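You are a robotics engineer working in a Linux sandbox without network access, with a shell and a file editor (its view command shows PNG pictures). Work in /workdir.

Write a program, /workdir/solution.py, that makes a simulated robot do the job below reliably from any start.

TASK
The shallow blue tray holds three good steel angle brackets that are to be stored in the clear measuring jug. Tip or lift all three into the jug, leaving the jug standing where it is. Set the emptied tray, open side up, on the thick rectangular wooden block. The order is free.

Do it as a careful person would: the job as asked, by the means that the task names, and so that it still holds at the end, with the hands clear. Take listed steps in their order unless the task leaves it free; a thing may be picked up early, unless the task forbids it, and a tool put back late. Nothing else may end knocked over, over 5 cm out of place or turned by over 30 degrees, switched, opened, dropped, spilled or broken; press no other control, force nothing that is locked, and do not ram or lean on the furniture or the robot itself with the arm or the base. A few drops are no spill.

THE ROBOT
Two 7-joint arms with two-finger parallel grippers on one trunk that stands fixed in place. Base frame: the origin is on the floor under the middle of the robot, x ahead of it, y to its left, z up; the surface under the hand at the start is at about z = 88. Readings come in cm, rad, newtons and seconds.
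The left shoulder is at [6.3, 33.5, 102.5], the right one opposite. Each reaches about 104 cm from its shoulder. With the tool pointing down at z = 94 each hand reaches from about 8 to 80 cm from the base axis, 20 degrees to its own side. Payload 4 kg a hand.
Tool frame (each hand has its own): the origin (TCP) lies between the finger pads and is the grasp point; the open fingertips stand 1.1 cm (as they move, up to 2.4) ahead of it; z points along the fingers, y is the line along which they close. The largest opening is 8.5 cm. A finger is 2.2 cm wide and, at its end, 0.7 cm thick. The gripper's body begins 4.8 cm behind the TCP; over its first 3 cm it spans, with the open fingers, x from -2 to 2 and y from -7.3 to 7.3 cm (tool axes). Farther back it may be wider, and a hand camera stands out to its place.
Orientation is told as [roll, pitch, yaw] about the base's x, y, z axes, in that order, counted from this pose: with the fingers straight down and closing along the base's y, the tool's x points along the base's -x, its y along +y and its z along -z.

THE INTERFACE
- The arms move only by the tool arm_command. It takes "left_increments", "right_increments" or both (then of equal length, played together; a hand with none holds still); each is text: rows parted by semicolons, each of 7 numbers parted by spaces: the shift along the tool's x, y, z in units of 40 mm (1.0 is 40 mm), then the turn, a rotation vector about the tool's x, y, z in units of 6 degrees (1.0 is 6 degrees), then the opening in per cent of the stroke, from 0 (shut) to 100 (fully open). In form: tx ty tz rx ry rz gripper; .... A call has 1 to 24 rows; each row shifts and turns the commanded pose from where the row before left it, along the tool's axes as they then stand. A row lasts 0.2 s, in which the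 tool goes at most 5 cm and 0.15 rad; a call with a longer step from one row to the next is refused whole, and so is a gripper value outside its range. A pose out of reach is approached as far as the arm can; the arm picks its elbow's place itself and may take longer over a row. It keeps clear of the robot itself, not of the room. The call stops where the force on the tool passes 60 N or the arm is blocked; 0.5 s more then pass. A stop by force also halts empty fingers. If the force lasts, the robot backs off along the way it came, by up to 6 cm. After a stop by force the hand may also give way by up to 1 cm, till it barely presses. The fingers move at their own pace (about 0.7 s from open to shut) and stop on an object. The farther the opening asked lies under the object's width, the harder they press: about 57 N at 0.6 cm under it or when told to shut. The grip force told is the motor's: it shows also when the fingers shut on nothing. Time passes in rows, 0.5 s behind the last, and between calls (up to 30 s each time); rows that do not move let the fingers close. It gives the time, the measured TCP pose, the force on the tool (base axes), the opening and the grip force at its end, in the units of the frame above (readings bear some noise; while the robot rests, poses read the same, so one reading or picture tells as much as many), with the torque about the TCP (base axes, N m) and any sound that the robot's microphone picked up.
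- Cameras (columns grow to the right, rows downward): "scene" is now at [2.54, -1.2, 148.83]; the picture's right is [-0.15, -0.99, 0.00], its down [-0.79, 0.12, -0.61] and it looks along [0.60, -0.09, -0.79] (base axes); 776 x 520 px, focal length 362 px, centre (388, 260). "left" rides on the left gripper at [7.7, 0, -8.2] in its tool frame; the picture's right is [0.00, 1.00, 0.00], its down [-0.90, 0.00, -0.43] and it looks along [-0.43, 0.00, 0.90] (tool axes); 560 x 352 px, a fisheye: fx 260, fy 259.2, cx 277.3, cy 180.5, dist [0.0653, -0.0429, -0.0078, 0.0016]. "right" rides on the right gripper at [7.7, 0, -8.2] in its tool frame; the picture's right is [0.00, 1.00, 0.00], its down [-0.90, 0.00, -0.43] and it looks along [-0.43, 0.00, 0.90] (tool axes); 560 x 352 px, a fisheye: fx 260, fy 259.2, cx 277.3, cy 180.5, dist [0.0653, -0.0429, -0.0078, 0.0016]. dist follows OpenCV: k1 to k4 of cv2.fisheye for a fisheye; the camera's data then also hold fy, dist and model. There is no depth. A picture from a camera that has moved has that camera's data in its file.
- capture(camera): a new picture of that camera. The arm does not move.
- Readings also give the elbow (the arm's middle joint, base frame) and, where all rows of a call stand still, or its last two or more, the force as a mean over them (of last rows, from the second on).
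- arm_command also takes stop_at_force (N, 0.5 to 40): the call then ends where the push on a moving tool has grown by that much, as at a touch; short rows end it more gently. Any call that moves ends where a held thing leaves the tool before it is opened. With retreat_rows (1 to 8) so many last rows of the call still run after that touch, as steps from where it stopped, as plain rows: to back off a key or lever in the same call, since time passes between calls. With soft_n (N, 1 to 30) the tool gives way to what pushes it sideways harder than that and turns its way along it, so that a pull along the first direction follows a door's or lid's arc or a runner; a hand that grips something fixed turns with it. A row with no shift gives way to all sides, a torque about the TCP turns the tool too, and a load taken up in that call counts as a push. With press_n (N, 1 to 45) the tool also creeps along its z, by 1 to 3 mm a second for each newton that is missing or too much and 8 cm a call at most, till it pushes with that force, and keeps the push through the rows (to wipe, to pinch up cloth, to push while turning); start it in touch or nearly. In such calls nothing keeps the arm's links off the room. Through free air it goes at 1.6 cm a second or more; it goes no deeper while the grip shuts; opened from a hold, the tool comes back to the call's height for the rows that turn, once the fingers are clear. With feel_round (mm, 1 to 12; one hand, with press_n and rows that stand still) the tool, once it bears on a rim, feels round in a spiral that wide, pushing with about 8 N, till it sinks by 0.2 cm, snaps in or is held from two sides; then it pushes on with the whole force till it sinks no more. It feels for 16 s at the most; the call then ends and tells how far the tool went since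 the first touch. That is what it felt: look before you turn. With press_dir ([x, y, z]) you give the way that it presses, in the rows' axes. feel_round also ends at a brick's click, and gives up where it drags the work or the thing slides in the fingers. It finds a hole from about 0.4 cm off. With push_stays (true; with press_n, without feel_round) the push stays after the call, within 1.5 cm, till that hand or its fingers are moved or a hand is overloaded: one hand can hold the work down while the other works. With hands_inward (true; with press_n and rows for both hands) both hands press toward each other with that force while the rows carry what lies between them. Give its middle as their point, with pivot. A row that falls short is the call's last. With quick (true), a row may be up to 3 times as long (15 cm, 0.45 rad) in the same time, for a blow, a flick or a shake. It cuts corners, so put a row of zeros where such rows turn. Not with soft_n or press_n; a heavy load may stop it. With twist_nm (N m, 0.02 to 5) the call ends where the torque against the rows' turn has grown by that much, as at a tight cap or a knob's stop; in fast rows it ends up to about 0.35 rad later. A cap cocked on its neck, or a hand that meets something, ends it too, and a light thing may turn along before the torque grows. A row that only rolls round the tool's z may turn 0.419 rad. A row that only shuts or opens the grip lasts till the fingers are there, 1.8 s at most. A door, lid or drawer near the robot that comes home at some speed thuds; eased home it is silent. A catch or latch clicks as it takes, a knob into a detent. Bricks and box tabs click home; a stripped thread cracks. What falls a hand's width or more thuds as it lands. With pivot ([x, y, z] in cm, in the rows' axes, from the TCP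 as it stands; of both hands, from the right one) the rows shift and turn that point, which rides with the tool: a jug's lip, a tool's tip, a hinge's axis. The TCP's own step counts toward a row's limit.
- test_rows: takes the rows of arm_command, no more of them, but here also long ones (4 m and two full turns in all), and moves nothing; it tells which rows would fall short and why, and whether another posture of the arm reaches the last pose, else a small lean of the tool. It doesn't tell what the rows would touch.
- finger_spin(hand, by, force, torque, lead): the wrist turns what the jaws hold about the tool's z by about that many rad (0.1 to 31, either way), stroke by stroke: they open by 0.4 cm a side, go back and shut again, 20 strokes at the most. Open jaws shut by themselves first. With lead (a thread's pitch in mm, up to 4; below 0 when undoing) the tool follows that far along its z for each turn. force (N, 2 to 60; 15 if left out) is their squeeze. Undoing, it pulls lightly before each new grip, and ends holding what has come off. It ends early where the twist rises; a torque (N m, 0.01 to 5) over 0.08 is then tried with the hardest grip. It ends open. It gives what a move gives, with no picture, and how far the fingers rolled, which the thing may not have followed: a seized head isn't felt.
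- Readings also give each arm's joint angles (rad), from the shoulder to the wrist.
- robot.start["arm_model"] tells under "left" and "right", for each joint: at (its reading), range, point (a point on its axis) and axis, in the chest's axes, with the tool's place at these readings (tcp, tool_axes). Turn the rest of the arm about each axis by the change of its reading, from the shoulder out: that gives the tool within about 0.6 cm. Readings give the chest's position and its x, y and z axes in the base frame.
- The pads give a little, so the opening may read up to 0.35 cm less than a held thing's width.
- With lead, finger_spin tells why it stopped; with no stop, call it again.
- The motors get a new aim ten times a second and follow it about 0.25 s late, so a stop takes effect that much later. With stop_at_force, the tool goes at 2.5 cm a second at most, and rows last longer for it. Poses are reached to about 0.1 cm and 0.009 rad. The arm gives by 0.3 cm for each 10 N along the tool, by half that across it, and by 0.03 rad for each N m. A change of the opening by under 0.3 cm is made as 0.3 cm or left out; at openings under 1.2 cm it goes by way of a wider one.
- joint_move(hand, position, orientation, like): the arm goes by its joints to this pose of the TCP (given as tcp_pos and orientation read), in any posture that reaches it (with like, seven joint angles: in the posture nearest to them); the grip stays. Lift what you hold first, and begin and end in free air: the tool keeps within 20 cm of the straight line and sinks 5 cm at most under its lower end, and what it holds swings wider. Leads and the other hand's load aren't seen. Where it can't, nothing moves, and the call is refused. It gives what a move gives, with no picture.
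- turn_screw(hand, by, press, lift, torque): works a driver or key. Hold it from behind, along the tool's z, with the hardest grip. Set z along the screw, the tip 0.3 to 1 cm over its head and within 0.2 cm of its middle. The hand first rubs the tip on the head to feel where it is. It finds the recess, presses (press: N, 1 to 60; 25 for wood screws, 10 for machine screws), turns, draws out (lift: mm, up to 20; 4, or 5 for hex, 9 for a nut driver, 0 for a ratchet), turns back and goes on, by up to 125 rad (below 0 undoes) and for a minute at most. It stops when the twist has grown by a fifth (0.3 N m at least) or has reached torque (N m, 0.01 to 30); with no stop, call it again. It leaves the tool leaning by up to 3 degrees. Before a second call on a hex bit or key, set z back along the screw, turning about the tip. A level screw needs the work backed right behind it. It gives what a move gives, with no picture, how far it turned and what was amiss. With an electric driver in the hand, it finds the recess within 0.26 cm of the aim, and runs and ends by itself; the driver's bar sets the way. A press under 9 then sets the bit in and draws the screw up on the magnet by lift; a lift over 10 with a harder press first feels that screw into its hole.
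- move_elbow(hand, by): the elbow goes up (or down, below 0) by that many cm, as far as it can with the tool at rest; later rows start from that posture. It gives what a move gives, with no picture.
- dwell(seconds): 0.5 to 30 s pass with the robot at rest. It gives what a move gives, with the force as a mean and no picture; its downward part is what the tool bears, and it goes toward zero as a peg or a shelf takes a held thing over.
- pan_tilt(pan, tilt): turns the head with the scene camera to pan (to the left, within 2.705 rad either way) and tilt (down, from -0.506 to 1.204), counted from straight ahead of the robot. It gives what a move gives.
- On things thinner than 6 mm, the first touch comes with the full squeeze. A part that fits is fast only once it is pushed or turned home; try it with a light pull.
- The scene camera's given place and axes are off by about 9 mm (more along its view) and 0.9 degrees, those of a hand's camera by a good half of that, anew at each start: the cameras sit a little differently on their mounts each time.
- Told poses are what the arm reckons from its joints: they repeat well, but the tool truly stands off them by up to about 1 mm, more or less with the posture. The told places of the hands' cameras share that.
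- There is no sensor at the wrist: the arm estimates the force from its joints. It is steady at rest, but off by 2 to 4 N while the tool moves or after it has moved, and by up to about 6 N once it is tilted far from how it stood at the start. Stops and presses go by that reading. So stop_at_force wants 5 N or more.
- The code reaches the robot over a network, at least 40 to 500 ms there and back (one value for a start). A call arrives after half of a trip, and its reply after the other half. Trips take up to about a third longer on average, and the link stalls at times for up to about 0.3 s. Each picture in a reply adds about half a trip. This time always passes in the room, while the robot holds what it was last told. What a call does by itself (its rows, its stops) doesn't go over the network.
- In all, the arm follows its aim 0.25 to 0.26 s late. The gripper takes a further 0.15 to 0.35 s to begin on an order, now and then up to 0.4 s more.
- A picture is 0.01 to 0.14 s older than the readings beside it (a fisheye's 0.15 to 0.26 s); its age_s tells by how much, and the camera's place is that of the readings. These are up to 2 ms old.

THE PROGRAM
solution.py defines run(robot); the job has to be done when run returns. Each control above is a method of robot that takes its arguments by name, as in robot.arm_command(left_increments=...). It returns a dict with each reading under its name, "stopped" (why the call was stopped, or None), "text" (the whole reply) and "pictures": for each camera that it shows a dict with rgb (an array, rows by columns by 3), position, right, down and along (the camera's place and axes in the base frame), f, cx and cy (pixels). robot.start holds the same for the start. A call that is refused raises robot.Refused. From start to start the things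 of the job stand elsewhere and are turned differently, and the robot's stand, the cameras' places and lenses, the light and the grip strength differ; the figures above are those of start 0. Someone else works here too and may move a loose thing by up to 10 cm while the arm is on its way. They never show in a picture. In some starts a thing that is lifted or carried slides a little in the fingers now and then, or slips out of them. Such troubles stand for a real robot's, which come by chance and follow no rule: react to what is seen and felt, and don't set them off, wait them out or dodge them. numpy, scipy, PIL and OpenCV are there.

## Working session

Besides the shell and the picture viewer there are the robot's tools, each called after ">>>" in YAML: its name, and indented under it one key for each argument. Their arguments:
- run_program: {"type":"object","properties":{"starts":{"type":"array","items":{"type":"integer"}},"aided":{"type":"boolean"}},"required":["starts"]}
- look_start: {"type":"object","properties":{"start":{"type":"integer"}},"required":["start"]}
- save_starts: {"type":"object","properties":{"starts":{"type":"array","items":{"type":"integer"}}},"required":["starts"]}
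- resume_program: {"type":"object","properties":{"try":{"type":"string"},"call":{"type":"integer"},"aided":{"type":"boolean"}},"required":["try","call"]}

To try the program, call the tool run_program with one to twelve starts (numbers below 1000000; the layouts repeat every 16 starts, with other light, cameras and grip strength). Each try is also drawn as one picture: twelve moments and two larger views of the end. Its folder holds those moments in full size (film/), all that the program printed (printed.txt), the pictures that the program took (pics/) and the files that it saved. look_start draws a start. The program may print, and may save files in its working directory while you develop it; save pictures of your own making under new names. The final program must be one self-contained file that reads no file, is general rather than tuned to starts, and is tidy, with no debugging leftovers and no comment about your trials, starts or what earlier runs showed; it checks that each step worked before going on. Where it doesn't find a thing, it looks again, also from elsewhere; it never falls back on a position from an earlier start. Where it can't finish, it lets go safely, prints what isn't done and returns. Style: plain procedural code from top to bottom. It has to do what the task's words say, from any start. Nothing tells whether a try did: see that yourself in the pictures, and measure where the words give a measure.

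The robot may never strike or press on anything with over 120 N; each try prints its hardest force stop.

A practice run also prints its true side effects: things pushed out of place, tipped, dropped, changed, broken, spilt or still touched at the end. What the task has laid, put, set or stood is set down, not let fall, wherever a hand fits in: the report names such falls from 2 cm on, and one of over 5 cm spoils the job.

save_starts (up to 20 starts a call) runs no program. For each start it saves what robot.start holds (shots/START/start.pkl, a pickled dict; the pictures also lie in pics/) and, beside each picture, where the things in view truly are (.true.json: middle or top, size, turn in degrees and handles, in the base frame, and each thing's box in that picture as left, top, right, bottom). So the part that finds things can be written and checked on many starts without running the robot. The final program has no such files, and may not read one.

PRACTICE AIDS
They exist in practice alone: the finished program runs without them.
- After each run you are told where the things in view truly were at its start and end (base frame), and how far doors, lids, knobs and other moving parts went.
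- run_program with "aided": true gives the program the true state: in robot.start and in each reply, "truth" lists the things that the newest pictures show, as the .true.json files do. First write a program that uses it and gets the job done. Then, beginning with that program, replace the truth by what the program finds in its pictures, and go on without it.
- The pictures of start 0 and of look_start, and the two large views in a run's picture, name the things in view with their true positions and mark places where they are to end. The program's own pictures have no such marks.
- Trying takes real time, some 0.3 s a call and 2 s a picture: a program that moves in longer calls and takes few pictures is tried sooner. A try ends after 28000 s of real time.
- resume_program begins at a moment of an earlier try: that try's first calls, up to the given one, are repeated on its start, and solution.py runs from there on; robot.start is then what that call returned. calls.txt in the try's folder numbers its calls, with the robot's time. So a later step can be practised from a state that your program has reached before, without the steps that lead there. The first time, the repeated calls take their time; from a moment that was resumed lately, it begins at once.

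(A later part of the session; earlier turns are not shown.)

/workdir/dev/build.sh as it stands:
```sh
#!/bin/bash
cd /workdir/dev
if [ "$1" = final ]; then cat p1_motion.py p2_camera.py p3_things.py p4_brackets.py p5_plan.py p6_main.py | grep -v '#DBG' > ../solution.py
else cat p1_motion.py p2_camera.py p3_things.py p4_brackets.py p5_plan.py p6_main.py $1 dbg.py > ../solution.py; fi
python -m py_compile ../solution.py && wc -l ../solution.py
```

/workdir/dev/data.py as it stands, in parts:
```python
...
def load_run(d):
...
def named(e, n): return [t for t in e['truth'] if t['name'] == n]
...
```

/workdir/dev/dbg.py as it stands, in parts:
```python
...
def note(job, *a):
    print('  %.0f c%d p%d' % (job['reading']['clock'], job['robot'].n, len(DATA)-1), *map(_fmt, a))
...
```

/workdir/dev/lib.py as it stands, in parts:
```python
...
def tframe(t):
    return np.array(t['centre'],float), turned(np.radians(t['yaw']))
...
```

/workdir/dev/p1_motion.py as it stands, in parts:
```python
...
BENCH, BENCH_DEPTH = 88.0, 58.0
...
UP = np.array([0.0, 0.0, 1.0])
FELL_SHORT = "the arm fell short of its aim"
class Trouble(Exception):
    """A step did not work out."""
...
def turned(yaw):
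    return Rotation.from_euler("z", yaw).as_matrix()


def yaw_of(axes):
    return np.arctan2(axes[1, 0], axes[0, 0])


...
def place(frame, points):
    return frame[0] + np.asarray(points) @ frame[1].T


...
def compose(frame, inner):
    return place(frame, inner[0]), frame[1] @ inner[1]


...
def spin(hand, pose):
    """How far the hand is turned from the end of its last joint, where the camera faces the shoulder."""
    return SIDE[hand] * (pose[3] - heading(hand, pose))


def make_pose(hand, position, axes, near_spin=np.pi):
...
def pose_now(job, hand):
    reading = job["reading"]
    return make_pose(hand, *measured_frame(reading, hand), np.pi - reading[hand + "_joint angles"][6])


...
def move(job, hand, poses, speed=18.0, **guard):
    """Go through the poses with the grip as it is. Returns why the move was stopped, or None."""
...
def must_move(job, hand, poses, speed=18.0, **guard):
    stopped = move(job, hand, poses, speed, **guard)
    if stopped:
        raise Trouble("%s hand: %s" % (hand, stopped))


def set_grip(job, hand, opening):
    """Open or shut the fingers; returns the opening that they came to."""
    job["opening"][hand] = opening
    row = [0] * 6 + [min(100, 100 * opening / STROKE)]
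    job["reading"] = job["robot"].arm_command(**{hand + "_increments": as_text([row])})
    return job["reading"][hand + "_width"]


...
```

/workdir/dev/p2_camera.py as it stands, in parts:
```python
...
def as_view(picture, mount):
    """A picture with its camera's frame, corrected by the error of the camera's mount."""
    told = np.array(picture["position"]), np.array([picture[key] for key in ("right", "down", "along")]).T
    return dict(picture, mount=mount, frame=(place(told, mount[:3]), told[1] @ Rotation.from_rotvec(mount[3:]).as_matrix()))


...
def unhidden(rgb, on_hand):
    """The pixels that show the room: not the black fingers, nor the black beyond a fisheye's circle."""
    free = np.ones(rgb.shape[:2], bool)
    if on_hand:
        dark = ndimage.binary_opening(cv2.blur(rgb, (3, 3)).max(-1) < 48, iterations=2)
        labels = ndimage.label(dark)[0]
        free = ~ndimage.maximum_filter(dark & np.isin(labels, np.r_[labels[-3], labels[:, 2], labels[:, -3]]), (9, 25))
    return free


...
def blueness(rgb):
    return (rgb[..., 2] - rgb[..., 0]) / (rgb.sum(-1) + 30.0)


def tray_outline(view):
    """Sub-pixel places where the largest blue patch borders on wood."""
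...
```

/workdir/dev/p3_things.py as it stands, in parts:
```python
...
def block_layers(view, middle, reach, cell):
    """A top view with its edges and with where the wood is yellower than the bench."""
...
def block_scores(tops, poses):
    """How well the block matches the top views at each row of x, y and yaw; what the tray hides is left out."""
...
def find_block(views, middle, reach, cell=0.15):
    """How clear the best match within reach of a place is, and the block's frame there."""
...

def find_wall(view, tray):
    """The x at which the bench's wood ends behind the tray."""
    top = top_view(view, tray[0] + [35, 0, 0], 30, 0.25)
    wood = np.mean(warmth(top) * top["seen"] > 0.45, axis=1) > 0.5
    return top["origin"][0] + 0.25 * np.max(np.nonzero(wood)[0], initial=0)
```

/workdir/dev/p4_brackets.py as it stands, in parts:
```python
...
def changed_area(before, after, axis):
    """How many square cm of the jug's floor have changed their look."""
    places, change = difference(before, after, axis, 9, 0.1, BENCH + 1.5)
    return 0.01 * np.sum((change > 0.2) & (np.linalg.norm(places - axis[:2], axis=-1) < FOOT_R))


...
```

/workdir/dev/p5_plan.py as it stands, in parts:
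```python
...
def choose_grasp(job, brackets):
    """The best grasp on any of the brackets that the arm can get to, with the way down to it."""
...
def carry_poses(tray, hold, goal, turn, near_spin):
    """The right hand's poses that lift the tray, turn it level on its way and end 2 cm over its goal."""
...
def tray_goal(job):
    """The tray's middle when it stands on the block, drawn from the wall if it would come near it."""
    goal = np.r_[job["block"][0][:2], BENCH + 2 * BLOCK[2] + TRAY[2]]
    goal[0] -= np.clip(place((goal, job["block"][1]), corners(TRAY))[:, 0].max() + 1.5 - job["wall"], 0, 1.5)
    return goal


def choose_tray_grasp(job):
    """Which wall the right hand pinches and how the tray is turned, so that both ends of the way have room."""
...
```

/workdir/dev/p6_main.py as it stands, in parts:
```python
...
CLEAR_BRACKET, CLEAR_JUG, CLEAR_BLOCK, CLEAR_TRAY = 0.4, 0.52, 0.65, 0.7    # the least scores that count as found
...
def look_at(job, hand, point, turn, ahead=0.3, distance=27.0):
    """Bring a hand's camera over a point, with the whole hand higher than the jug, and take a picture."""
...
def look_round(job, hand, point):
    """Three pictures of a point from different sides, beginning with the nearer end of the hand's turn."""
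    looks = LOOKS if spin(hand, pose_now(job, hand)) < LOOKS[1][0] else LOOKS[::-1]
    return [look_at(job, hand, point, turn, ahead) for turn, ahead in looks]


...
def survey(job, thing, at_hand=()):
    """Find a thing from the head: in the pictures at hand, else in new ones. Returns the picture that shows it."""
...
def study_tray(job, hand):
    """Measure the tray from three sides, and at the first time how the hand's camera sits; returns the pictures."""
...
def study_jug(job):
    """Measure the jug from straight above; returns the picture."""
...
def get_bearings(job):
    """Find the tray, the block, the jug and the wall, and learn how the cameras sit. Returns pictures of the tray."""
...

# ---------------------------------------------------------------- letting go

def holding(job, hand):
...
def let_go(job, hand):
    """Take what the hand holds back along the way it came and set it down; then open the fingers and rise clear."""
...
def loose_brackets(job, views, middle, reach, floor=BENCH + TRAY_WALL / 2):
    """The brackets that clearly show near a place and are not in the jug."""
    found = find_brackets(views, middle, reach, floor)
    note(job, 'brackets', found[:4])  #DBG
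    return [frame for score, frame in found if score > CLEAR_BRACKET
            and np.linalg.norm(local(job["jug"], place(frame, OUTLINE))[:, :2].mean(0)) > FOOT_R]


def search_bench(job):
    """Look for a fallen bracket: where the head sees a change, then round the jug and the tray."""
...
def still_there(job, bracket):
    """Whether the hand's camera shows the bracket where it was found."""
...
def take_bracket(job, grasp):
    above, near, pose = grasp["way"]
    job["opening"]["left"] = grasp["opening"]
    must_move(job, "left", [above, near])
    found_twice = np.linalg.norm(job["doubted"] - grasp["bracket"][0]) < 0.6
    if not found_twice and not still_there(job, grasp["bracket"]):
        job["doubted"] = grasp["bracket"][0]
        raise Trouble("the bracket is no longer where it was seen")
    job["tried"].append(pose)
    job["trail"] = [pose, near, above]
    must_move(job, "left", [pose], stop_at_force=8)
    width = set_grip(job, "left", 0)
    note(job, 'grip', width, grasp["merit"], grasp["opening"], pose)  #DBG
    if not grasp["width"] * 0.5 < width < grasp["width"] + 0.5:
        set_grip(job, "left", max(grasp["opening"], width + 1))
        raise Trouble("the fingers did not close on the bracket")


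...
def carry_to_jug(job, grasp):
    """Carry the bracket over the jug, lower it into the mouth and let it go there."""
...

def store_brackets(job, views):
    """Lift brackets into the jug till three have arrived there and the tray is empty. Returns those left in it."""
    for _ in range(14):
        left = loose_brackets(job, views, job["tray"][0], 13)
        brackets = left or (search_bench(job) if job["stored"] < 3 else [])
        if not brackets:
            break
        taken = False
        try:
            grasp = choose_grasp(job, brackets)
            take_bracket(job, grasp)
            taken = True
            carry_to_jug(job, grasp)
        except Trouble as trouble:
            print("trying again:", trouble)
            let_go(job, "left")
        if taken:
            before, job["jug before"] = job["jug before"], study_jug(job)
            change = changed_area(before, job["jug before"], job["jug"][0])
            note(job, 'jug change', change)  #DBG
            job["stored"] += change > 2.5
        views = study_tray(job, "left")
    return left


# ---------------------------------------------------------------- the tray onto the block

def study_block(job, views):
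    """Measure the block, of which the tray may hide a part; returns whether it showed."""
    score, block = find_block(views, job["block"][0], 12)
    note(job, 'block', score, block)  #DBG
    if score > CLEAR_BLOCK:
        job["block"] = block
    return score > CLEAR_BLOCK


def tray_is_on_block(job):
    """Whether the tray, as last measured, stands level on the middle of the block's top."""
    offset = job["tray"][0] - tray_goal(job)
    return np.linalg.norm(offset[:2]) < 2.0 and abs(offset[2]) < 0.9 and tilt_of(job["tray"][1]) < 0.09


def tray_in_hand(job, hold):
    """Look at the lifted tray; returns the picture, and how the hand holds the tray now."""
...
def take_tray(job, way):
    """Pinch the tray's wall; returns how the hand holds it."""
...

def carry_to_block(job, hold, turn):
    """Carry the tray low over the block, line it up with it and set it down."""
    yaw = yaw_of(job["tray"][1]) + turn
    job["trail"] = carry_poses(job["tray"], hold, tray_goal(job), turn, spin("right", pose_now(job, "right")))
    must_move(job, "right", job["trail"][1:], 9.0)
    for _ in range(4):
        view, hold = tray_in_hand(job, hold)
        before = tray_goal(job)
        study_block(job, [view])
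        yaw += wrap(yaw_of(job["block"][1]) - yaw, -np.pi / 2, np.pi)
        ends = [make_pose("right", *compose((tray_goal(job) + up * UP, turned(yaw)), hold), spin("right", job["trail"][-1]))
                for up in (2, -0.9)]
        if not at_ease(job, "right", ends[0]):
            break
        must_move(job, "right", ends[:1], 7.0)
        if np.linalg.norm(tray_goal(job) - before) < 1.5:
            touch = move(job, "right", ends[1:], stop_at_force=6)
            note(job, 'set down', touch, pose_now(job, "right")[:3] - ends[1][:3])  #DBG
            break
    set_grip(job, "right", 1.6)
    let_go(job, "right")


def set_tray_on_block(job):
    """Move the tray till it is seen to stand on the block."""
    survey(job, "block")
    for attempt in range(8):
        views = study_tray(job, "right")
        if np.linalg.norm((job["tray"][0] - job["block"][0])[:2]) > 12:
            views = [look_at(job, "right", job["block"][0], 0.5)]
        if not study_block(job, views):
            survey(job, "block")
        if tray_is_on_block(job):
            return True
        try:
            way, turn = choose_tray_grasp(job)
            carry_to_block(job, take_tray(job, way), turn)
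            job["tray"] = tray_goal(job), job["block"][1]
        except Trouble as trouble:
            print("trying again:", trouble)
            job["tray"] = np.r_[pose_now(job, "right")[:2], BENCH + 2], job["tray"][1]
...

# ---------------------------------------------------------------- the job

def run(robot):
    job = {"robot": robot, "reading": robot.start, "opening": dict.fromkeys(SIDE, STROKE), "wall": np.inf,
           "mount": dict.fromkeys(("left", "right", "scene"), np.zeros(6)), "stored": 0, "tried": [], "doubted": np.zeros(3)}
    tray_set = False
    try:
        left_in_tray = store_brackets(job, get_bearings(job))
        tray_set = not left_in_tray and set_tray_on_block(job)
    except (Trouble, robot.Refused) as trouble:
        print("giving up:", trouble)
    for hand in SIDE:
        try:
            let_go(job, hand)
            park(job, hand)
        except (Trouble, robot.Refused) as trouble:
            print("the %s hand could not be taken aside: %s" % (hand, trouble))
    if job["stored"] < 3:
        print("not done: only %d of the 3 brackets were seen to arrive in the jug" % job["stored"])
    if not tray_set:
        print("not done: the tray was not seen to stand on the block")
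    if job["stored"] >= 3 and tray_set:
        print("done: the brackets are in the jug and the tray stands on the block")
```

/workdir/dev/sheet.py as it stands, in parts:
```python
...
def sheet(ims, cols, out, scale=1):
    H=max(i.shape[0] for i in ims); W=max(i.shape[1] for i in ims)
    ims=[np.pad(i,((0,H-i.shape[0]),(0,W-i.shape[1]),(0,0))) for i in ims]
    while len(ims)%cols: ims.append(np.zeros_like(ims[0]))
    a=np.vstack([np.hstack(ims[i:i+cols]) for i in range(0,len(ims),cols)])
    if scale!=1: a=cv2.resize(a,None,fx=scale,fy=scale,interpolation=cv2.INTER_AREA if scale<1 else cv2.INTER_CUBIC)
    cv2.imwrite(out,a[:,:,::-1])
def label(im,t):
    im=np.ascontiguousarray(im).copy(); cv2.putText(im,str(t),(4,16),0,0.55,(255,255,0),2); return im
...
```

```bash
cd /workdir && cut -c1-230 runs/008_start0/printed.txt; echo ======; cut -c1-230 runs/008_start1/printed.txt
```

```text
  10 c4 p3 survey tray 1.00 ([46.95, -8.1, 89.0] y90 t0)
  22 c10 p6 tray 1.00 ([45.99, -9.05, 88.99] y90 t0) [-0.419, 0.037, 1.005, -0.013, -0.006, -0.009]
  22 c10 p6 survey block 0.96 ([66.17, -35.49, 89.9] y1 t0)
  22 c10 p6 survey jug 0.87 ([34.93, 15.36, 88.0] y0 t0)
  28 c12 p7 jug 1.36 [34.303, 15.235]
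  28 c12 p7 wall 80.74 1.00 [0.584, 0.719, 0.342, 0.008, -0.0, -0.004]
  28 c12 p7 brackets [[0.86 ([44.49, -3.54, 90.12] y-89 t0)] [0.77 ([45.99, -9.05, 90.24] y-180 t3)] [0.69 ([46.74, -16.28, 90.12] y-106 t1)] [0.21 ([42.11, -0.57, 89.65] y0 t96)]]
  37 c15 p8 still 0.88 0.27
  42 c17 p8 grip 0.24 3.04 2.20 [44.452, -1.667, 92.325, 0.019, 0.0, 0.0]
  48 c21 p9 in place 1.01 [0.125, 0.125]
  53 c23 p10 in place 0.68 [0.125, 0.0]
  #call 24 54.6 ['heard: thud'] [35.08, 16.48, 101.69] [36.03, -51.98, 123.02]
  58 c27 p11 jug 1.24 [34.428, 15.36]
  58 c27 p11 jug change 9.73
  68 c33 p14 tray 1.00 ([45.99, -9.02, 89.02] y90 t1) [0.0, 0.0, 0.0, 0.0, 0.0, 0.0]
  68 c33 p14 brackets [[0.79 ([45.95, -9.02, 90.18] y-180 t2)] [0.68 ([46.61, -16.3, 90.14] y-106 t2)] [0.05 ([46.72, -9.17, 88.34] y-3 t135)] [0.02 ([46.35, -17.28, 88.31] y-111 t128)]]
  77 c36 p15 still 0.85 0.19
  82 c38 p15 grip 0.24 2.95 2.20 [47.836, -9.021, 92.322, 1.574, 0.0, 0.0]
  88 c42 p16 in place 1.03 [0.25, -0.125]
  92 c44 p17 in place 0.65 [0.125, -0.125]
  99 c48 p18 jug 1.16 [34.428, 15.36]
  99 c48 p18 jug change 20.84
  109 c54 p21 tray 0.99 ([46.0, -9.06, 89.03] y90 t1) [0.0, 0.0, 0.0, 0.0, 0.0, 0.0]
  109 c54 p21 brackets [[0.69 ([46.79, -16.32, 90.14] y-106 t1)] [0.02 ([46.35, -17.29, 88.35] y-110 t128)] [0.00 ([46.35, -17.29, 88.35] y73 t142)] [-0.01 ([46.57, -16.82, 90.14] y74 t1)]]
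  120 c58 p22 still 0.85 0.30
  126 c60 p22 grip 0.24 3.00 2.20 [47.301, -14.51, 92.326, -0.273, 0.0, 0.0]
  132 c64 p23 in place 0.98 [0.25, 0.0]
  137 c66 p24 in place 0.60 [0.25, 0.125]
  143 c70 p25 jug 1.20 [34.428, 15.36]
  143 c70 p25 jug change 39.50
  153 c76 p28 tray 0.96 ([45.98, -9.04, 89.01] y90 t1) [0.0, 0.0, 0.0, 0.0, 0.0, 0.0]
  153 c76 p28 brackets []
  161 c79 p29 survey block 0.96 ([66.14, -35.42, 89.9] y1 t0)
  173 c85 p32 tray 1.00 ([45.93, -9.0, 89.01] y90 t0) [0.615, -0.136, 0.224, -0.011, 0.002, -0.007]
  178 c87 p33 block 0.95 ([65.83, -35.64, 89.9] y1 t0)
  184 c90 p34 tray still 1.00 ([0.13, -0.12, 0.04] y0 t0)
  #moved hinge tray [46.0, -9.0, 89.0] -90.0 -> [65.8, -35.7, 94.8] -178.0 0 at 198.1 
  198 c95 p35 in hand 0 ([0.0, 0.0, 0.0] y-0 t0)
  198 c95 p35 block 0.82 ([61.73, -43.64, 89.9] y0 t0)
  #moved hinge tray [65.8, -35.7, 94.8] -178.0 -> [61.8, -43.7, 94.7] -180.0 0 at 201.2 
  201 c97 p36 in hand 0.92 ([0.15, -0.36, 0.12] y-0 t1)
  201 c97 p36 block 0.77 ([65.98, -35.95, 89.9] y1 t0)
  #moved hinge tray [61.8, -43.7, 94.7] -180.0 -> [65.8, -35.6, 94.7] -178.0 1 at 204.4 
  204 c99 p37 in hand 0 ([0.0, 0.0, 0.0] y-0 t0)
  204 c99 p37 block 0.80 ([60.48, -41.43, 89.9] y86 t0)
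  #moved hinge tray [65.8, -35.6, 94.7] -178.0 -> [60.1, -41.5, 94.5] -94.0 1 at 208.9 
  209 c101 p38 in hand 0.97 ([0.1, 0.24, -0.09] y1 t1)
  209 c101 p38 block 0.83 ([65.88, -35.33, 89.9] y1 t0)
  #moved hinge tray [60.1, -41.5, 94.5] -94.0 -> [65.8, -35.1, 92.8] -179.0 0 at 219.1 
  226 c110 p41 tray 0.76 ([65.68, -35.06, 92.75] y1 t1) [0.0, 0.0, 0.0, 0.0, 0.0, 0.0]
  226 c110 p41 block 0.79 ([65.85, -35.51, 89.9] y1 t0)
done: the brackets are in the jug and the tray stands on the block
#end 231.5 111 calls
                                                                                                                                                                                                                                      
======
  10 c4 p3 survey tray 1.00 ([57.46, -3.0, 89.0] y90 t0)
  22 c10 p6 tray 1.00 ([56.09, -3.83, 88.99] y90 t0) [0.448, -0.004, -0.258, -0.006, 0.0, -0.011]
  22 c10 p6 survey block 0.97 ([53.48, -29.32, 89.9] y149 t0)
  22 c10 p6 survey jug 0.48 ([77.29, 18.53, 88.0] y0 t0)
  30 c12 p7 jug 0.91 [76.916, 18.784]
  30 c12 p7 wall 91.59 1.00 [0.17, 0.431, -1.128, -0.005, -0.005, -0.007]
  30 c12 p7 brackets [[0.88 ([56.12, -11.42, 90.12] y146 t0)] [0.77 ([56.09, -3.85, 90.18] y179 t1)] [0.75 ([57.33, 1.34, 90.14] y76 t0)] [0.03 ([56.78, -11.85, 88.33] y-40 t133)]]
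  40 c15 p8 still 0.86 0.14
  45 c17 p8 grip 0.24 2.99 2.20 [57.977, -3.88, 92.337, 1.558, 0.0, 0.0]
  52 c21 p9 in place 0.85 [0.0, 0.125]
  57 c23 p10 in place 0.71 [-0.125, 0.25]
  65 c27 p11 jug 0.85 [76.916, 18.784]
  65 c27 p11 jug change 23.63
  75 c33 p14 tray 1.00 ([56.06, -3.83, 89.02] y90 t1) [0.0, 0.0, 0.0, 0.0, 0.0, 0.0]
  75 c33 p14 brackets [[0.86 ([56.01, -11.52, 90.12] y147 t0)] [0.71 ([57.26, 1.37, 90.22] y75 t3)] [0.20 ([52.4, -12.53, 89.76] y92 t80)] [0.20 ([52.05, 4.81, 89.69] y1 t96)]]
  89 c37 p15 still 0.86 0.27
  94 c39 p15 grip 0.24 2.91 2.20 [56.775, -0.459, 92.34, -0.257, 0.0, 0.0]
  101 c43 p16 in place 0.83 [0.125, 0.125]
  106 c45 p17 in place 0.58 [0.125, 0.0]
  111 c49 p18 jug 0.87 [77.041, 18.784]
  111 c49 p18 jug change 15.87
  122 c55 p21 tray 1.00 ([56.05, -3.84, 88.98] y90 t1) [0.0, 0.0, 0.0, 0.0, 0.0, 0.0]
  122 c55 p21 brackets [[0.85 ([56.0, -11.52, 90.12] y146 t0)] [0.20 ([52.09, 4.79, 89.61] y-1 t95)] [0.19 ([52.37, -12.55, 89.72] y92 t81)] [0.06 ([60.06, -13.14, 88.34] y-8 t135)]]
  131 c58 p22 still 0.84 0.25
  136 c60 p22 grip 0.24 2.38 2.20 [57.55, -12.202, 92.997, 0.978, -0.0, -0.15]
  144 c64 p23 in place 1.08 [-0.125, 0.0]
  149 c66 p24 in place 0.73 [-0.125, 0.0]
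  156 c70 p25 jug 0.79 [77.041, 18.784]
  156 c70 p25 jug change 19.85
  167 c76 p28 tray 0.99 ([56.09, -3.85, 88.98] y91 t0) [0.0, 0.0, 0.0, 0.0, 0.0, 0.0]
  167 c76 p28 brackets [[0.21 ([52.05, 4.89, 89.47] y-1 t91)]]
  175 c79 p29 survey block 0.96 ([53.45, -29.33, 89.9] y149 t0)
  187 c85 p32 tray 1.00 ([56.1, -4.02, 88.98] y90 t0) [0.103, -0.131, -0.38, -0.001, -0.001, 0.001]
  192 c87 p33 block 0.93 ([53.37, -29.54, 89.9] y149 t0)
  198 c90 p34 tray still 1.00 ([0.11, -0.08, 0.03] y0 t0)
  #moved hinge tray [56.0, -4.1, 89.0] -90.0 -> [53.4, -29.6, 94.9] -31.0 0 at 209.8 
  210 c95 p35 in hand 1.00 ([0.14, -0.09, 0.02] y-0 t0)
  210 c95 p35 block 0.73 ([44.05, -23.74, 89.9] y148 t0)
  #moved hinge tray [53.4, -29.6, 94.9] -31.0 -> [44.0, -24.0, 94.3] -32.0 1 at 213.3 
  213 c97 p36 in hand 0.99 ([-0.01, 0.04, -0.27] y0 t2)
  213 c97 p36 block 0.70 ([34.06, -19.2, 89.9] y112 t0)
  #moved hinge tray [44.0, -24.0, 94.3] -32.0 -> [34.0, -19.4, 94.3] -68.0 1 at 216.4 
  216 c99 p37 in hand 1.00 ([-0.0, 0.01, 0.0] y0 t0)
  216 c99 p37 block 0.72 ([46.59, -27.86, 89.9] y62 t0)
  #moved hinge tray [34.0, -19.4, 94.3] -68.0 -> [46.4, -27.9, 94.3] -118.0 1 at 220.9 
  221 c101 p38 in hand 1.00 ([0.1, -0.03, -0.41] y0 t2)
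  221 c101 p38 block 0.88 ([54.38, -32.91, 89.9] y60 t0)
  #moved hinge tray [46.4, -27.9, 94.3] -118.0 -> [54.2, -32.9, 93.1] -120.0 2 at 230.6 
  238 c110 p41 tray 1.00 ([54.28, -32.87, 93.07] y59 t2) [0.0, 0.0, 0.0, 0.0, 0.0, 0.0]
  238 c110 p41 block 0.88 ([53.46, -29.58, 89.9] y148 t0)
  249 c114 p42 tray still 0.98 ([-0.13, -0.04, 0.09] y0 t0)
  #moved hinge tray [54.2, -32.9, 93.1] -120.0 -> [53.5, -29.6, 94.0] 149.0 2 at 262.1 
  262 c119 p43 in hand 1.00 ([-0.05, -0.21, -0.68] y-0 t1)
  262 c119 p43 block 0.87 ([53.25, -29.6, 89.9] y151 t0)
  #call 121 265.8 ["stopped in row 1 (right hand): the force on the tool changed by as much as was asked; the commanded pose now lies on the row's line, as far along as t"] [36.12, 51.98, 123.16] [43.92, -24.16, 95.53]
  266 c121 p43 set down stopped in row 1 (right hand): the force on the tool changed by as much as was asked; the commanded pose now lies on the row's line, as far along as the tool got [0.007, 0.014, 1.178]
  #moved hinge tray [53.5, -29.6, 94.0] 149.0 -> [53.4, -29.5, 93.0] 151.0 2 at 274.6 
  282 c129 p46 tray 0.92 ([53.43, -29.49, 93.0] y150 t2) [0.0, 0.0, 0.0, 0.0, 0.0, 0.0]
  282 c129 p46 block 0.85 ([53.36, -29.52, 89.9] y149 t0)
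done: the brackets are in the jug and the tray stands on the block
#end 286.6 130 calls
                                                                                                                                                                                                                                      
```

View /workdir/runs/008_start0/film.png

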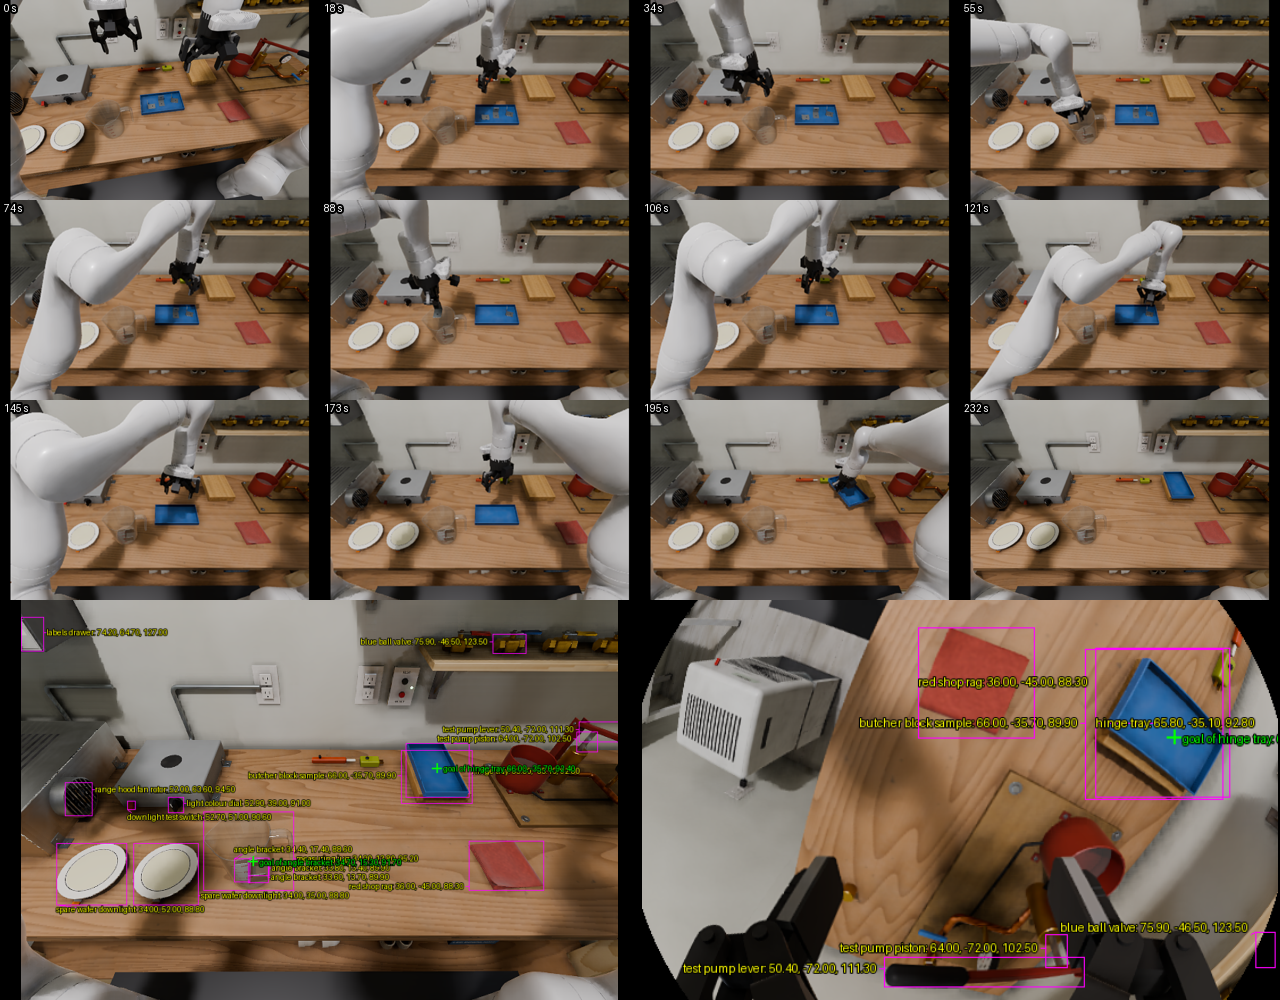

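```bash
cd /workdir && ls runs/008_start0/pics | head -100 | tr '\n' ' '; cat dev/sheet.py; cat dev/data.py; cat dev/lib.py
```

```text
000_left.json 000_left.png 000_right.json 000_right.png 000_scene.json 000_scene.png 005_scene.json 005_scene.png 007_left.json 007_left.png 010_left.json 010_left.png 012_left.json 012_left.png 015_left.json 015_left.png 019_left.json 019_left.png 027_left.json 027_left.png 029_left.json 029_left.png 034_left.json 034_left.png 037_left.json 037_left.png 039_left.json 039_left.png 042_left.json 042_left.png 046_left.json 046_left.png 054_left.json 054_left.png 056_left.json 056_left.png 062_left.json 062_left.png 064_left.json 064_left.png 067_left.json 067_left.png 069_left.json 069_left.png 075_left.json 075_left.png 082_left.json 082_left.png 085_left.json 085_left.png 089_left.json 089_left.png 092_left.json 092_left.png 094_left.json 094_left.png 096_left.json 096_left.png 100_scene.json 100_scene.png 102_right.json 102_right.png 104_right.json 104_right.png 107_right.json 107_right.png 109_right.json 109_right.png 113_right.json 113_right.png 119_right.json 119_right.png 121_right.json 121_right.png 123_right.json 123_right.png 126_right.json 126_right.png 131_right.json 131_right.png 134_right.json 134_right.png 136_right.json 136_right.png import sys, pickle, numpy as np, cv2
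def sheet(ims, cols, out, scale=1):
    H=max(i.shape[0] for i in ims); W=max(i.shape[1] for i in ims)
    ims=[np.pad(i,((0,H-i.shape[0]),(0,W-i.shape[1]),(0,0))) for i in ims]
    while len(ims)%cols: ims.append(np.zeros_like(ims[0]))
    a=np.vstack([np.hstack(ims[i:i+cols]) for i in range(0,len(ims),cols)])
    if scale!=1: a=cv2.resize(a,None,fx=scale,fy=scale,interpolation=cv2.INTER_AREA if scale<1 else cv2.INTER_CUBIC)
    cv2.imwrite(out,a[:,:,::-1])
def label(im,t):
    im=np.ascontiguousarray(im).copy(); cv2.putText(im,str(t),(4,16),0,0.55,(255,255,0),2); return im
if __name__=='__main__':
    D=pickle.load(open(sys.argv[1]+'/data.pkl','rb'))
    tags=sys.argv[2].split(',')
    sheet([label(d['cam']['rgb'],d['tag']) for t in tags for d in D if d['tag']==t and d['name']!='scene'],3,'/workdir/view/z.png')
import pickle, glob, os, numpy as np, cv2
def load_run(d):
    D = pickle.load(open(d+'/data.pkl', 'rb'))
    files = {c: sorted(glob.glob('%s/pics/*_%s.png' % (d, c))) for c in ('left', 'right', 'scene')}
    for e in D:
        e['run'] = os.path.basename(d)
        if 'rgb' not in e['cam']:
            f = files[e['name']].pop(0)
            e['cam']['rgb'] = cv2.imread(f)[:, :, ::-1].copy()
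    return D
def get(D, tag, name=None):
    for e in D:
        if e['tag'] == tag and (name is None or e['name'] == name): return e
def named(e, n): return [t for t in e['truth'] if t['name'] == n]
def all_runs():
    ds = sorted(glob.glob('/workdir/runs/005_*')+glob.glob('/workdir/runs/006_*'), key=lambda d: int(d.split('start')[1]))
    return ds
import os
for f in ('p1_motion.py','p2_camera.py','p3_things.py','p4_brackets.py','p5_plan.py'):
    f='/workdir/dev/'+f
    if os.path.exists(f): exec(compile(open(f).read(), f, 'exec'))
from data import *; from sheet import sheet, label
def tframe(t):
    return np.array(t['centre'],float), turned(np.radians(t['yaw']))
import pickle
M=pickle.load(open('/workdir/dev/mounts.pkl','rb'))
def V(e):
    c=e['cam']
    if 'free' not in c: c['free']=unhidden(c['rgb'],e['name']!='scene')
    return as_view(c, M.get((e['run'],e['name']),np.zeros(6)))
def run_of(s): return load_run([x for x in all_runs() if x.endswith('start%s'%s)][0])
def jug_axis(j): return np.array(j['centre'][:2]) - 1.5*np.array([np.cos(np.radians(j['yaw'])), np.sin(np.radians(j['yaw']))])
def note(job,*a): print('   ',*a,end='')
```

```bash
cd /workdir/dev && cat > show.py <<'E'
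import sys
from lib import *
ims=[]
for a in sys.argv[1:]:
    r,ps=a.split(':'); D=load_run('/workdir/runs/'+r.replace('_','_start'))
    for p in ps.split(','):
        im=D[int(p)]['cam']['rgb']
        if im.shape[1]!=560: im=cv2.resize(im,(525,352),interpolation=cv2.INTER_AREA)
        ims.append(label(im,r+' p'+p))
sheet(ims,3 if len(ims)!=4 else 2,'/workdir/view/z.png')
E
python show.py 008_0:33,34,35,36,39,41 008_1:34,35,43
```

```text
(no output)
```

View /workdir/view/z.png

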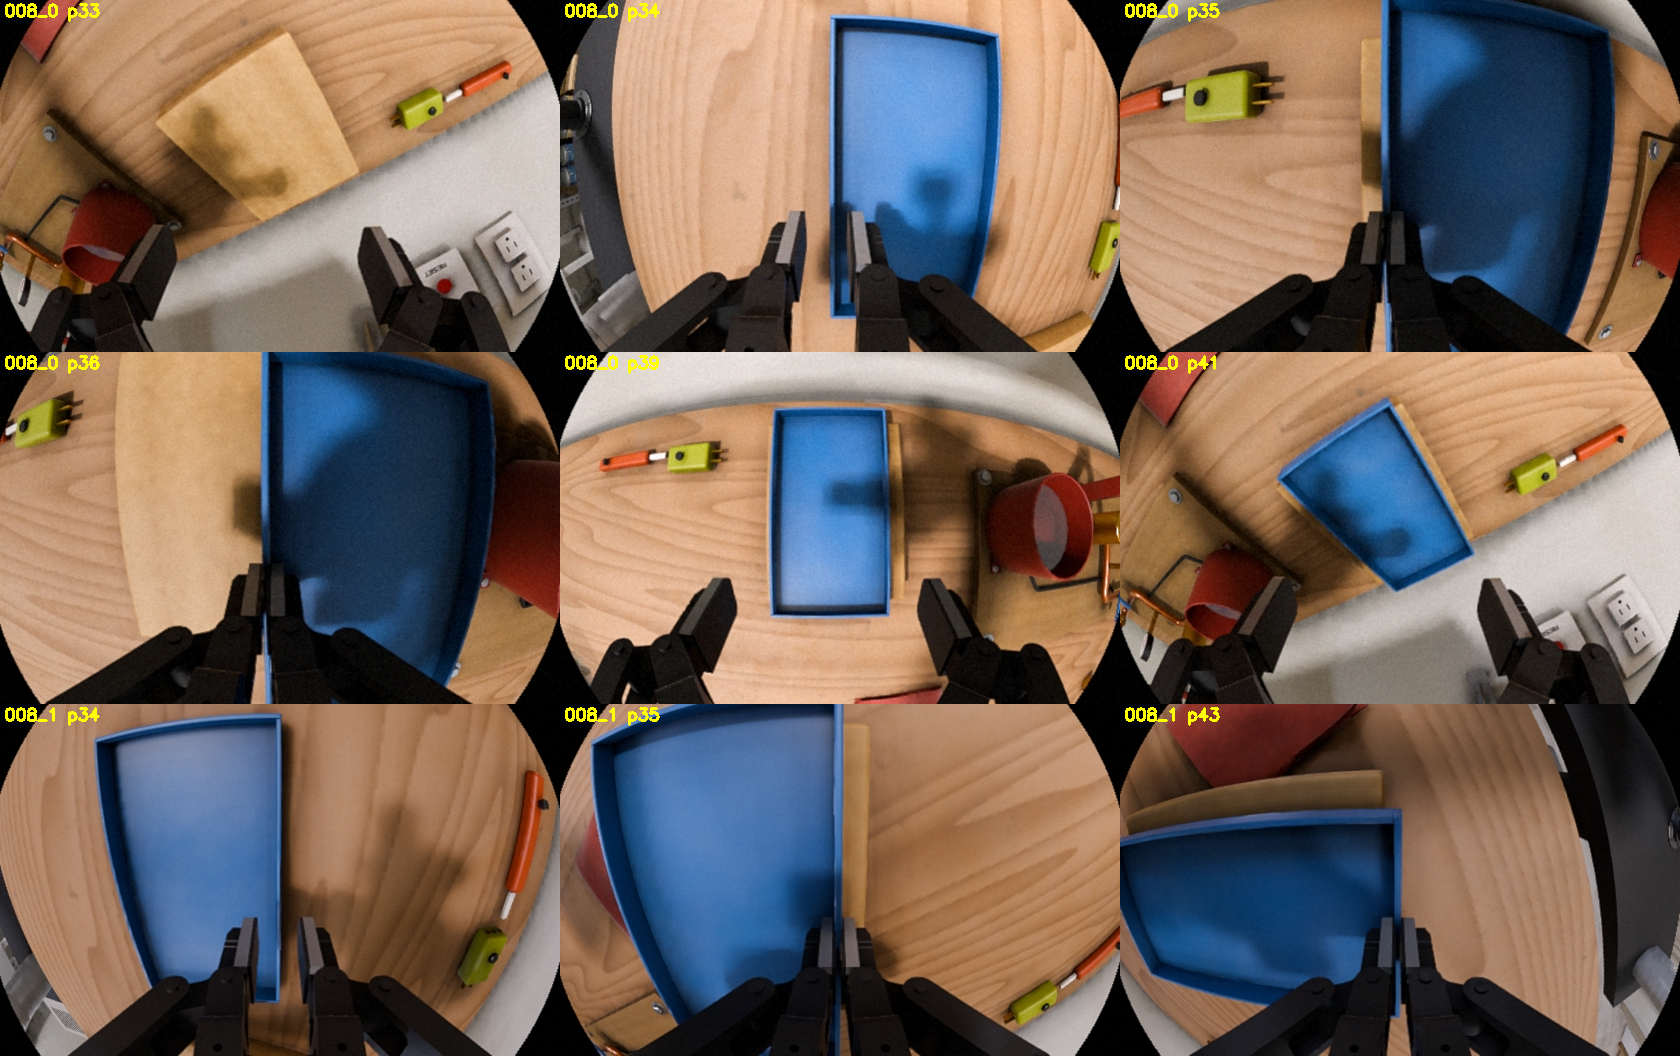

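```bash
cd /workdir/dev && cat > t20.py <<'E'
from lib import *
import re
def mounts(run):
    m={}
    t=open('/workdir/runs/%s/printed.txt'%run).read()
    ch=[eval(x) for x in re.findall(r' tray [\d.]+ \(.*?\) (\[.*\])',t)]
    ch=[np.array(c) for c in ch if any(c)]
    m['left']=ch[0]; m['right']=ch[1] if len(ch)>1 else np.zeros(6)
    m['scene']=np.array(eval(re.findall(r' wall .* (\[.*\])',t)[0]))
    return m
def views(run):
    D=load_run('/workdir/runs/'+run); m=mounts(run)
    def v(p):
        e=D[p]; c=e['cam']; c['free']=unhidden(c['rgb'],e['name']!='scene'); return as_view(c,m[e['name']])
    return D,v
def local_score(vs, block):
    tops=[block_layers(v, block[0], 16, 0.15) for v in vs]
    poses=np.r_[block[0][:2], yaw_of(block[1])]+np.array(list(itertools.product(*[np.linspace(-1,1,5)]*3)))*[0.6,0.6,0.04]
    return block_scores(tops,poses).max()
if __name__=='__main__':
  for run,ps in (('008_start0',[[35],[37],[39,40,41]]),('008_start1',[[35],[43],[44,45,46]])):
    D,v=views(run)
    b=tframe(named(D[33],'butcher block sample')[0])
    for p in ps:
        vs=[v(i) for i in p]
        print(run,p,'%.2f'%local_score(vs,b),[['%.2f'%local_score(vs,(place(b,np.array(d)*s),b[1])) for s in (2,4,7)] for d in ((1,0,0),(-1,0,0),(0,1,0),(0,-1,0))], len(tray_outline(vs[0])))
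  D,v=views('008_start0'); a=v(35)
  print(a['rgb'][100,250:275], a['rgb'][100,480:500], a['free'][100,::20])
E
python t20.py
```

```text
008_start0 [35] 0.70 [['0.67', '0.68', '0.60'], ['0.64', '0.66', '0.64'], ['0.48', '0.51', '0.48'], ['0.31', '0.36', '0.34']] 0
008_start0 [37] 0.67 [['0.64', '0.64', '0.60'], ['0.57', '0.65', '0.63'], ['0.48', '0.51', '0.44'], ['0.30', '0.35', '0.33']] 0
008_start0 [39, 40, 41] 0.80 [['0.70', '0.49', '0.43'], ['0.72', '0.58', '0.42'], ['0.39', '0.51', '0.38'], ['0.27', '0.36', '0.29']] 470
008_start1 [35] 0.71 [['0.68', '0.66', '0.60'], ['0.70', '0.69', '0.70'], ['0.37', '0.41', '0.20'], ['0.48', '0.53', '0.24']] 329
008_start1 [43] 0.86 [['0.73', '0.73', '0.73'], ['0.70', '0.57', '0.47'], ['0.48', '0.48', '0.33'], ['0.48', '0.61', '0.38']] 290
008_start1 [44, 45, 46] 0.83 [['0.73', '0.55', '0.49'], ['0.69', '0.51', '0.43'], ['0.37', '0.42', '0.23'], ['0.27', '0.31', '0.24']] 334
[[193 151 104]
 [193 151 105]
 [192 150 103]
 [193 149 102]
 [190 147  99]
 [191 147 103]
 [194 150 106]
 [196 153 107]
 [193 151 105]
 [182 146 116]
 [156 135 132]
 [113 122 150]
 [ 91 127 177]
 [ 80 130 192]
 [ 74 130 195]
 [ 71 129 194]
 [ 63 123 184]
 [ 38  90 142]
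 [ 17  55  93]
 [  6  31  52]
 [  0  13  27]
 [  2   9  22]
 [  3  11  23]
 [  1   9  22]
 [  0   8  20]] [[  2  17  32]
 [  1  14  31]
 [  0  12  32]
 [  0  15  31]
 [  0  16  32]
 [  1  18  35]
 [  0  12  31]
 [  1  17  34]
 [  0  15  32]
 [  0  17  32]
 [  0  21  41]
 [  6  33  57]
 [ 18  47  79]
 [ 31  55  89]
 [ 58  64  83]
 [ 95  76  72]
 [113  78  57]
 [121  81  52]
 [124  82  46]
 [123  83  44]] [ True  True  True  True  True  True  True  True  True  True  True  True
  True False False  True  True  True  True  True  True  True  True False
 False False  True  True]
```

```bash
cd /workdir/dev && python - <<'E'
import re
def sub(f,a,b):
    s=open(f).read(); assert s.count(a)==1,(f,a,s.count(a)); open(f,'w').write(s.replace(a,b))
sub('p2_camera.py','''        dark = ndimage.binary_opening(cv2.blur(rgb, (3, 3)).max(-1) < 48, iterations=2)
''','''        soft = cv2.blur(rgb.astype(np.float32), (3, 3))
        dark = ndimage.binary_opening((soft.max(-1) < 48) & (blueness(soft) < 0.2), iterations=2)
''')
sub('p3_things.py','''def find_wall(view, tray):''','''def block_match(views, block):
    """How well what shows of the block agrees with this frame."""
    tops = [block_layers(view, block[0], 16, 0.15) for view in views]
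    slack = np.array(list(itertools.product(np.linspace(-1, 1, 5), repeat=3))) * [0.6, 0.6, 0.04]
    return block_scores(tops, np.r_[block[0][:2], yaw_of(block[1])] + slack).max()


def find_wall(view, tray):''')
s=open('p6_main.py').read()
a=s.index('def store_brackets'); b=s.index('def tray_is_on_block')
s=s[:a]+'''def store_brackets(job, views):
    """Lift brackets into the jug till the tray is empty and none is missing. Returns whether the tray is empty."""
    for _ in range(14):
        brackets = loose_brackets(job, views, job["tray"][0], 13)
        brackets = brackets or (search_bench(job) if job["put in"] < 3 else [])
        if not brackets:
            return True
        reached = None
        try:
            grasp = choose_grasp(job, brackets)
            take_bracket(job, grasp)
            reached = "fallen in"
            carry_to_jug(job, grasp)
            reached = "put in"
        except Trouble as trouble:
            print("trying again:", trouble)
            let_go(job, "left")
        if reached:
            before, job["jug before"] = job["jug before"], study_jug(job)
            change = changed_area(before, job["jug before"], job["jug"][0])
            note(job, 'jug change', change)  #DBG
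            job[reached] += change > 2.5
        views = study_tray(job, "left")
    return not loose_brackets(job, views, job["tray"][0], 13)


# ---------------------------------------------------------------- the tray onto the block

def study_block(job):
    """Measure the block from above, and from more sides where the tray hides a part of it."""
    for attempt in range(3):
        aim = job["block"][0]
        if attempt or np.linalg.norm((job["tray"][0] - aim)[:2]) < 18:
            views = look_round(job, "right", aim)
        else:
            views = [look_at(job, "right", aim, 0.5)]
        score, block = find_block(views, aim, 12)
        note(job, 'block', score, block)  #DBG
        if score > CLEAR_BLOCK and np.linalg.norm(block[0] - aim) < 3:
            job["block"] = block
            return
        if score > CLEAR_BLOCK:
            job["block"] = block
        else:
            survey(job, "block")
    raise Trouble("the block could not be measured")


'''+s[b:]
a=s.index('def carry_to_block'); b=s.index('# ---------------------------------------------------------------- the job')
s=s[:a]+'''def carry_to_block(job, hold, turn):
    """Carry the tray low over the block, see that the block is still under it and set it down."""
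    goal, axes = tray_goal(job), turned(yaw_of(job["tray"][1]) + turn)
    job["trail"] = carry_poses(job["tray"], hold, goal, turn, spin("right", pose_now(job, "right")))
    must_move(job, "right", job["trail"][1:], 9.0)
    view, hold = tray_in_hand(job, hold)
    note(job, 'block match', block_match([view], job["block"]))  #DBG
    if block_match([view], job["block"]) < 0.58 and first_doubt(job, job["block"]):
        raise Trouble("the block is no longer where it was seen")
    over, down = (make_pose("right", *compose((goal + up * UP, axes), hold), spin("right", job["trail"][-1]))
                  for up in (2, -1.2))
    must_move(job, "right", [over], 7.0)
    touch = move(job, "right", [down], stop_at_force=6)
    note(job, 'set down', pose_now(job, "right")[:3] - down[:3])  #DBG
    if touch in (None, FELL_SHORT):
        raise Trouble("the tray did not come to bear on the block")
    set_grip(job, "right", 1.6)
    let_go(job, "right")


def set_tray_on_block(job):
    """Move the tray till it is seen to stand on the block."""
    job["tried"] = []
    survey(job, "block")
    study_tray(job, "right")
    for _ in range(8):
        study_block(job)
        if tray_is_on_block(job):
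            return True
        try:
            way, turn = choose_tray_grasp(job)
            carry_to_block(job, take_tray(job, way), turn)
            job["tray"] = tray_goal(job), job["block"][1]
        except Trouble as trouble:
            print("trying again:", trouble)
            let_go(job, "right")
            job["tray"] = np.r_[pose_now(job, "right")[:2], BENCH + 2], job["tray"][1]
        views = study_tray(job, "right")
        note(job, 'block match', block_match(views, job["block"]))  #DBG
        if tray_is_on_block(job) and block_match(views, job["block"]) > CLEAR_BLOCK:
            return True
    return False


'''+s[b:]
s=s.replace('''    found_twice = np.linalg.norm(job["doubted"] - grasp["bracket"][0]) < 0.6
    if not found_twice and not still_there(job, grasp["bracket"]):
        job["doubted"] = grasp["bracket"][0]
        raise''','''    if not still_there(job, grasp["bracket"]) and first_doubt(job, grasp["bracket"]):
        raise''')
s=s.replace('''# ---------------------------------------------------------------- letting go
''','''def first_doubt(job, frame):
    """False for a thing that a poor close view has put in doubt before and that was then found at the same place."""
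    before, job["doubted"] = job["doubted"], frame[0]
    return np.linalg.norm(before - frame[0]) > 0.6


# ---------------------------------------------------------------- letting go
''')
s=s.replace('''np.zeros(6)), "stored": 0, "tried": [], "doubted": np.zeros(3)}''','''np.zeros(6)),
           "put in": 0, "fallen in": 0, "tried": [], "doubted": np.zeros(3)}''')
s=s.replace('''        left_in_tray = store_brackets(job, get_bearings(job))
        tray_set = not left_in_tray and set_tray_on_block(job)
''','''        tray_set = store_brackets(job, get_bearings(job)) and set_tray_on_block(job)
''')
s=s.replace('''    if job["stored"] < 3:
        print("not done: only %d of the 3 brackets were seen to arrive in the jug" % job["stored"])''','''    stored = job["put in"] + job["fallen in"]
    if stored < 3:
        print("not done: only %d of the 3 brackets were seen to arrive in the jug" % stored)''')
s=s.replace('if job["stored"] >= 3 and tray_set','if stored >= 3 and tray_set')
open('p6_main.py','w').write(s)
E
python t20.py | head -6; ./build.sh
```

```text
008_start0 [35] 0.71 [['0.67', '0.66', '0.60'], ['0.63', '0.68', '0.67'], ['0.51', '0.52', '0.35'], ['0.32', '0.38', '0.34']] 332
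008_start0 [37] 0.70 [['0.70', '0.70', '0.63'], ['0.62', '0.67', '0.65'], ['0.57', '0.32', '0.33'], ['0.31', '0.38', '0.33']] 339
008_start0 [39, 40, 41] 0.80 [['0.70', '0.49', '0.43'], ['0.72', '0.58', '0.42'], ['0.39', '0.51', '0.38'], ['0.27', '0.36', '0.29']] 470
008_start1 [35] 0.71 [['0.70', '0.66', '0.60'], ['0.71', '0.70', '0.71'], ['0.37', '0.41', '0.20'], ['0.48', '0.53', '0.24']] 361
008_start1 [43] 0.86 [['0.73', '0.73', '0.73'], ['0.71', '0.57', '0.47'], ['0.48', '0.48', '0.33'], ['0.48', '0.61', '0.39']] 350
008_start1 [44, 45, 46] 0.83 [['0.73', '0.55', '0.49'], ['0.69', '0.51', '0.43'], ['0.37', '0.42', '0.23'], ['0.27', '0.31', '0.24']] 334
1283 ../solution.py
```

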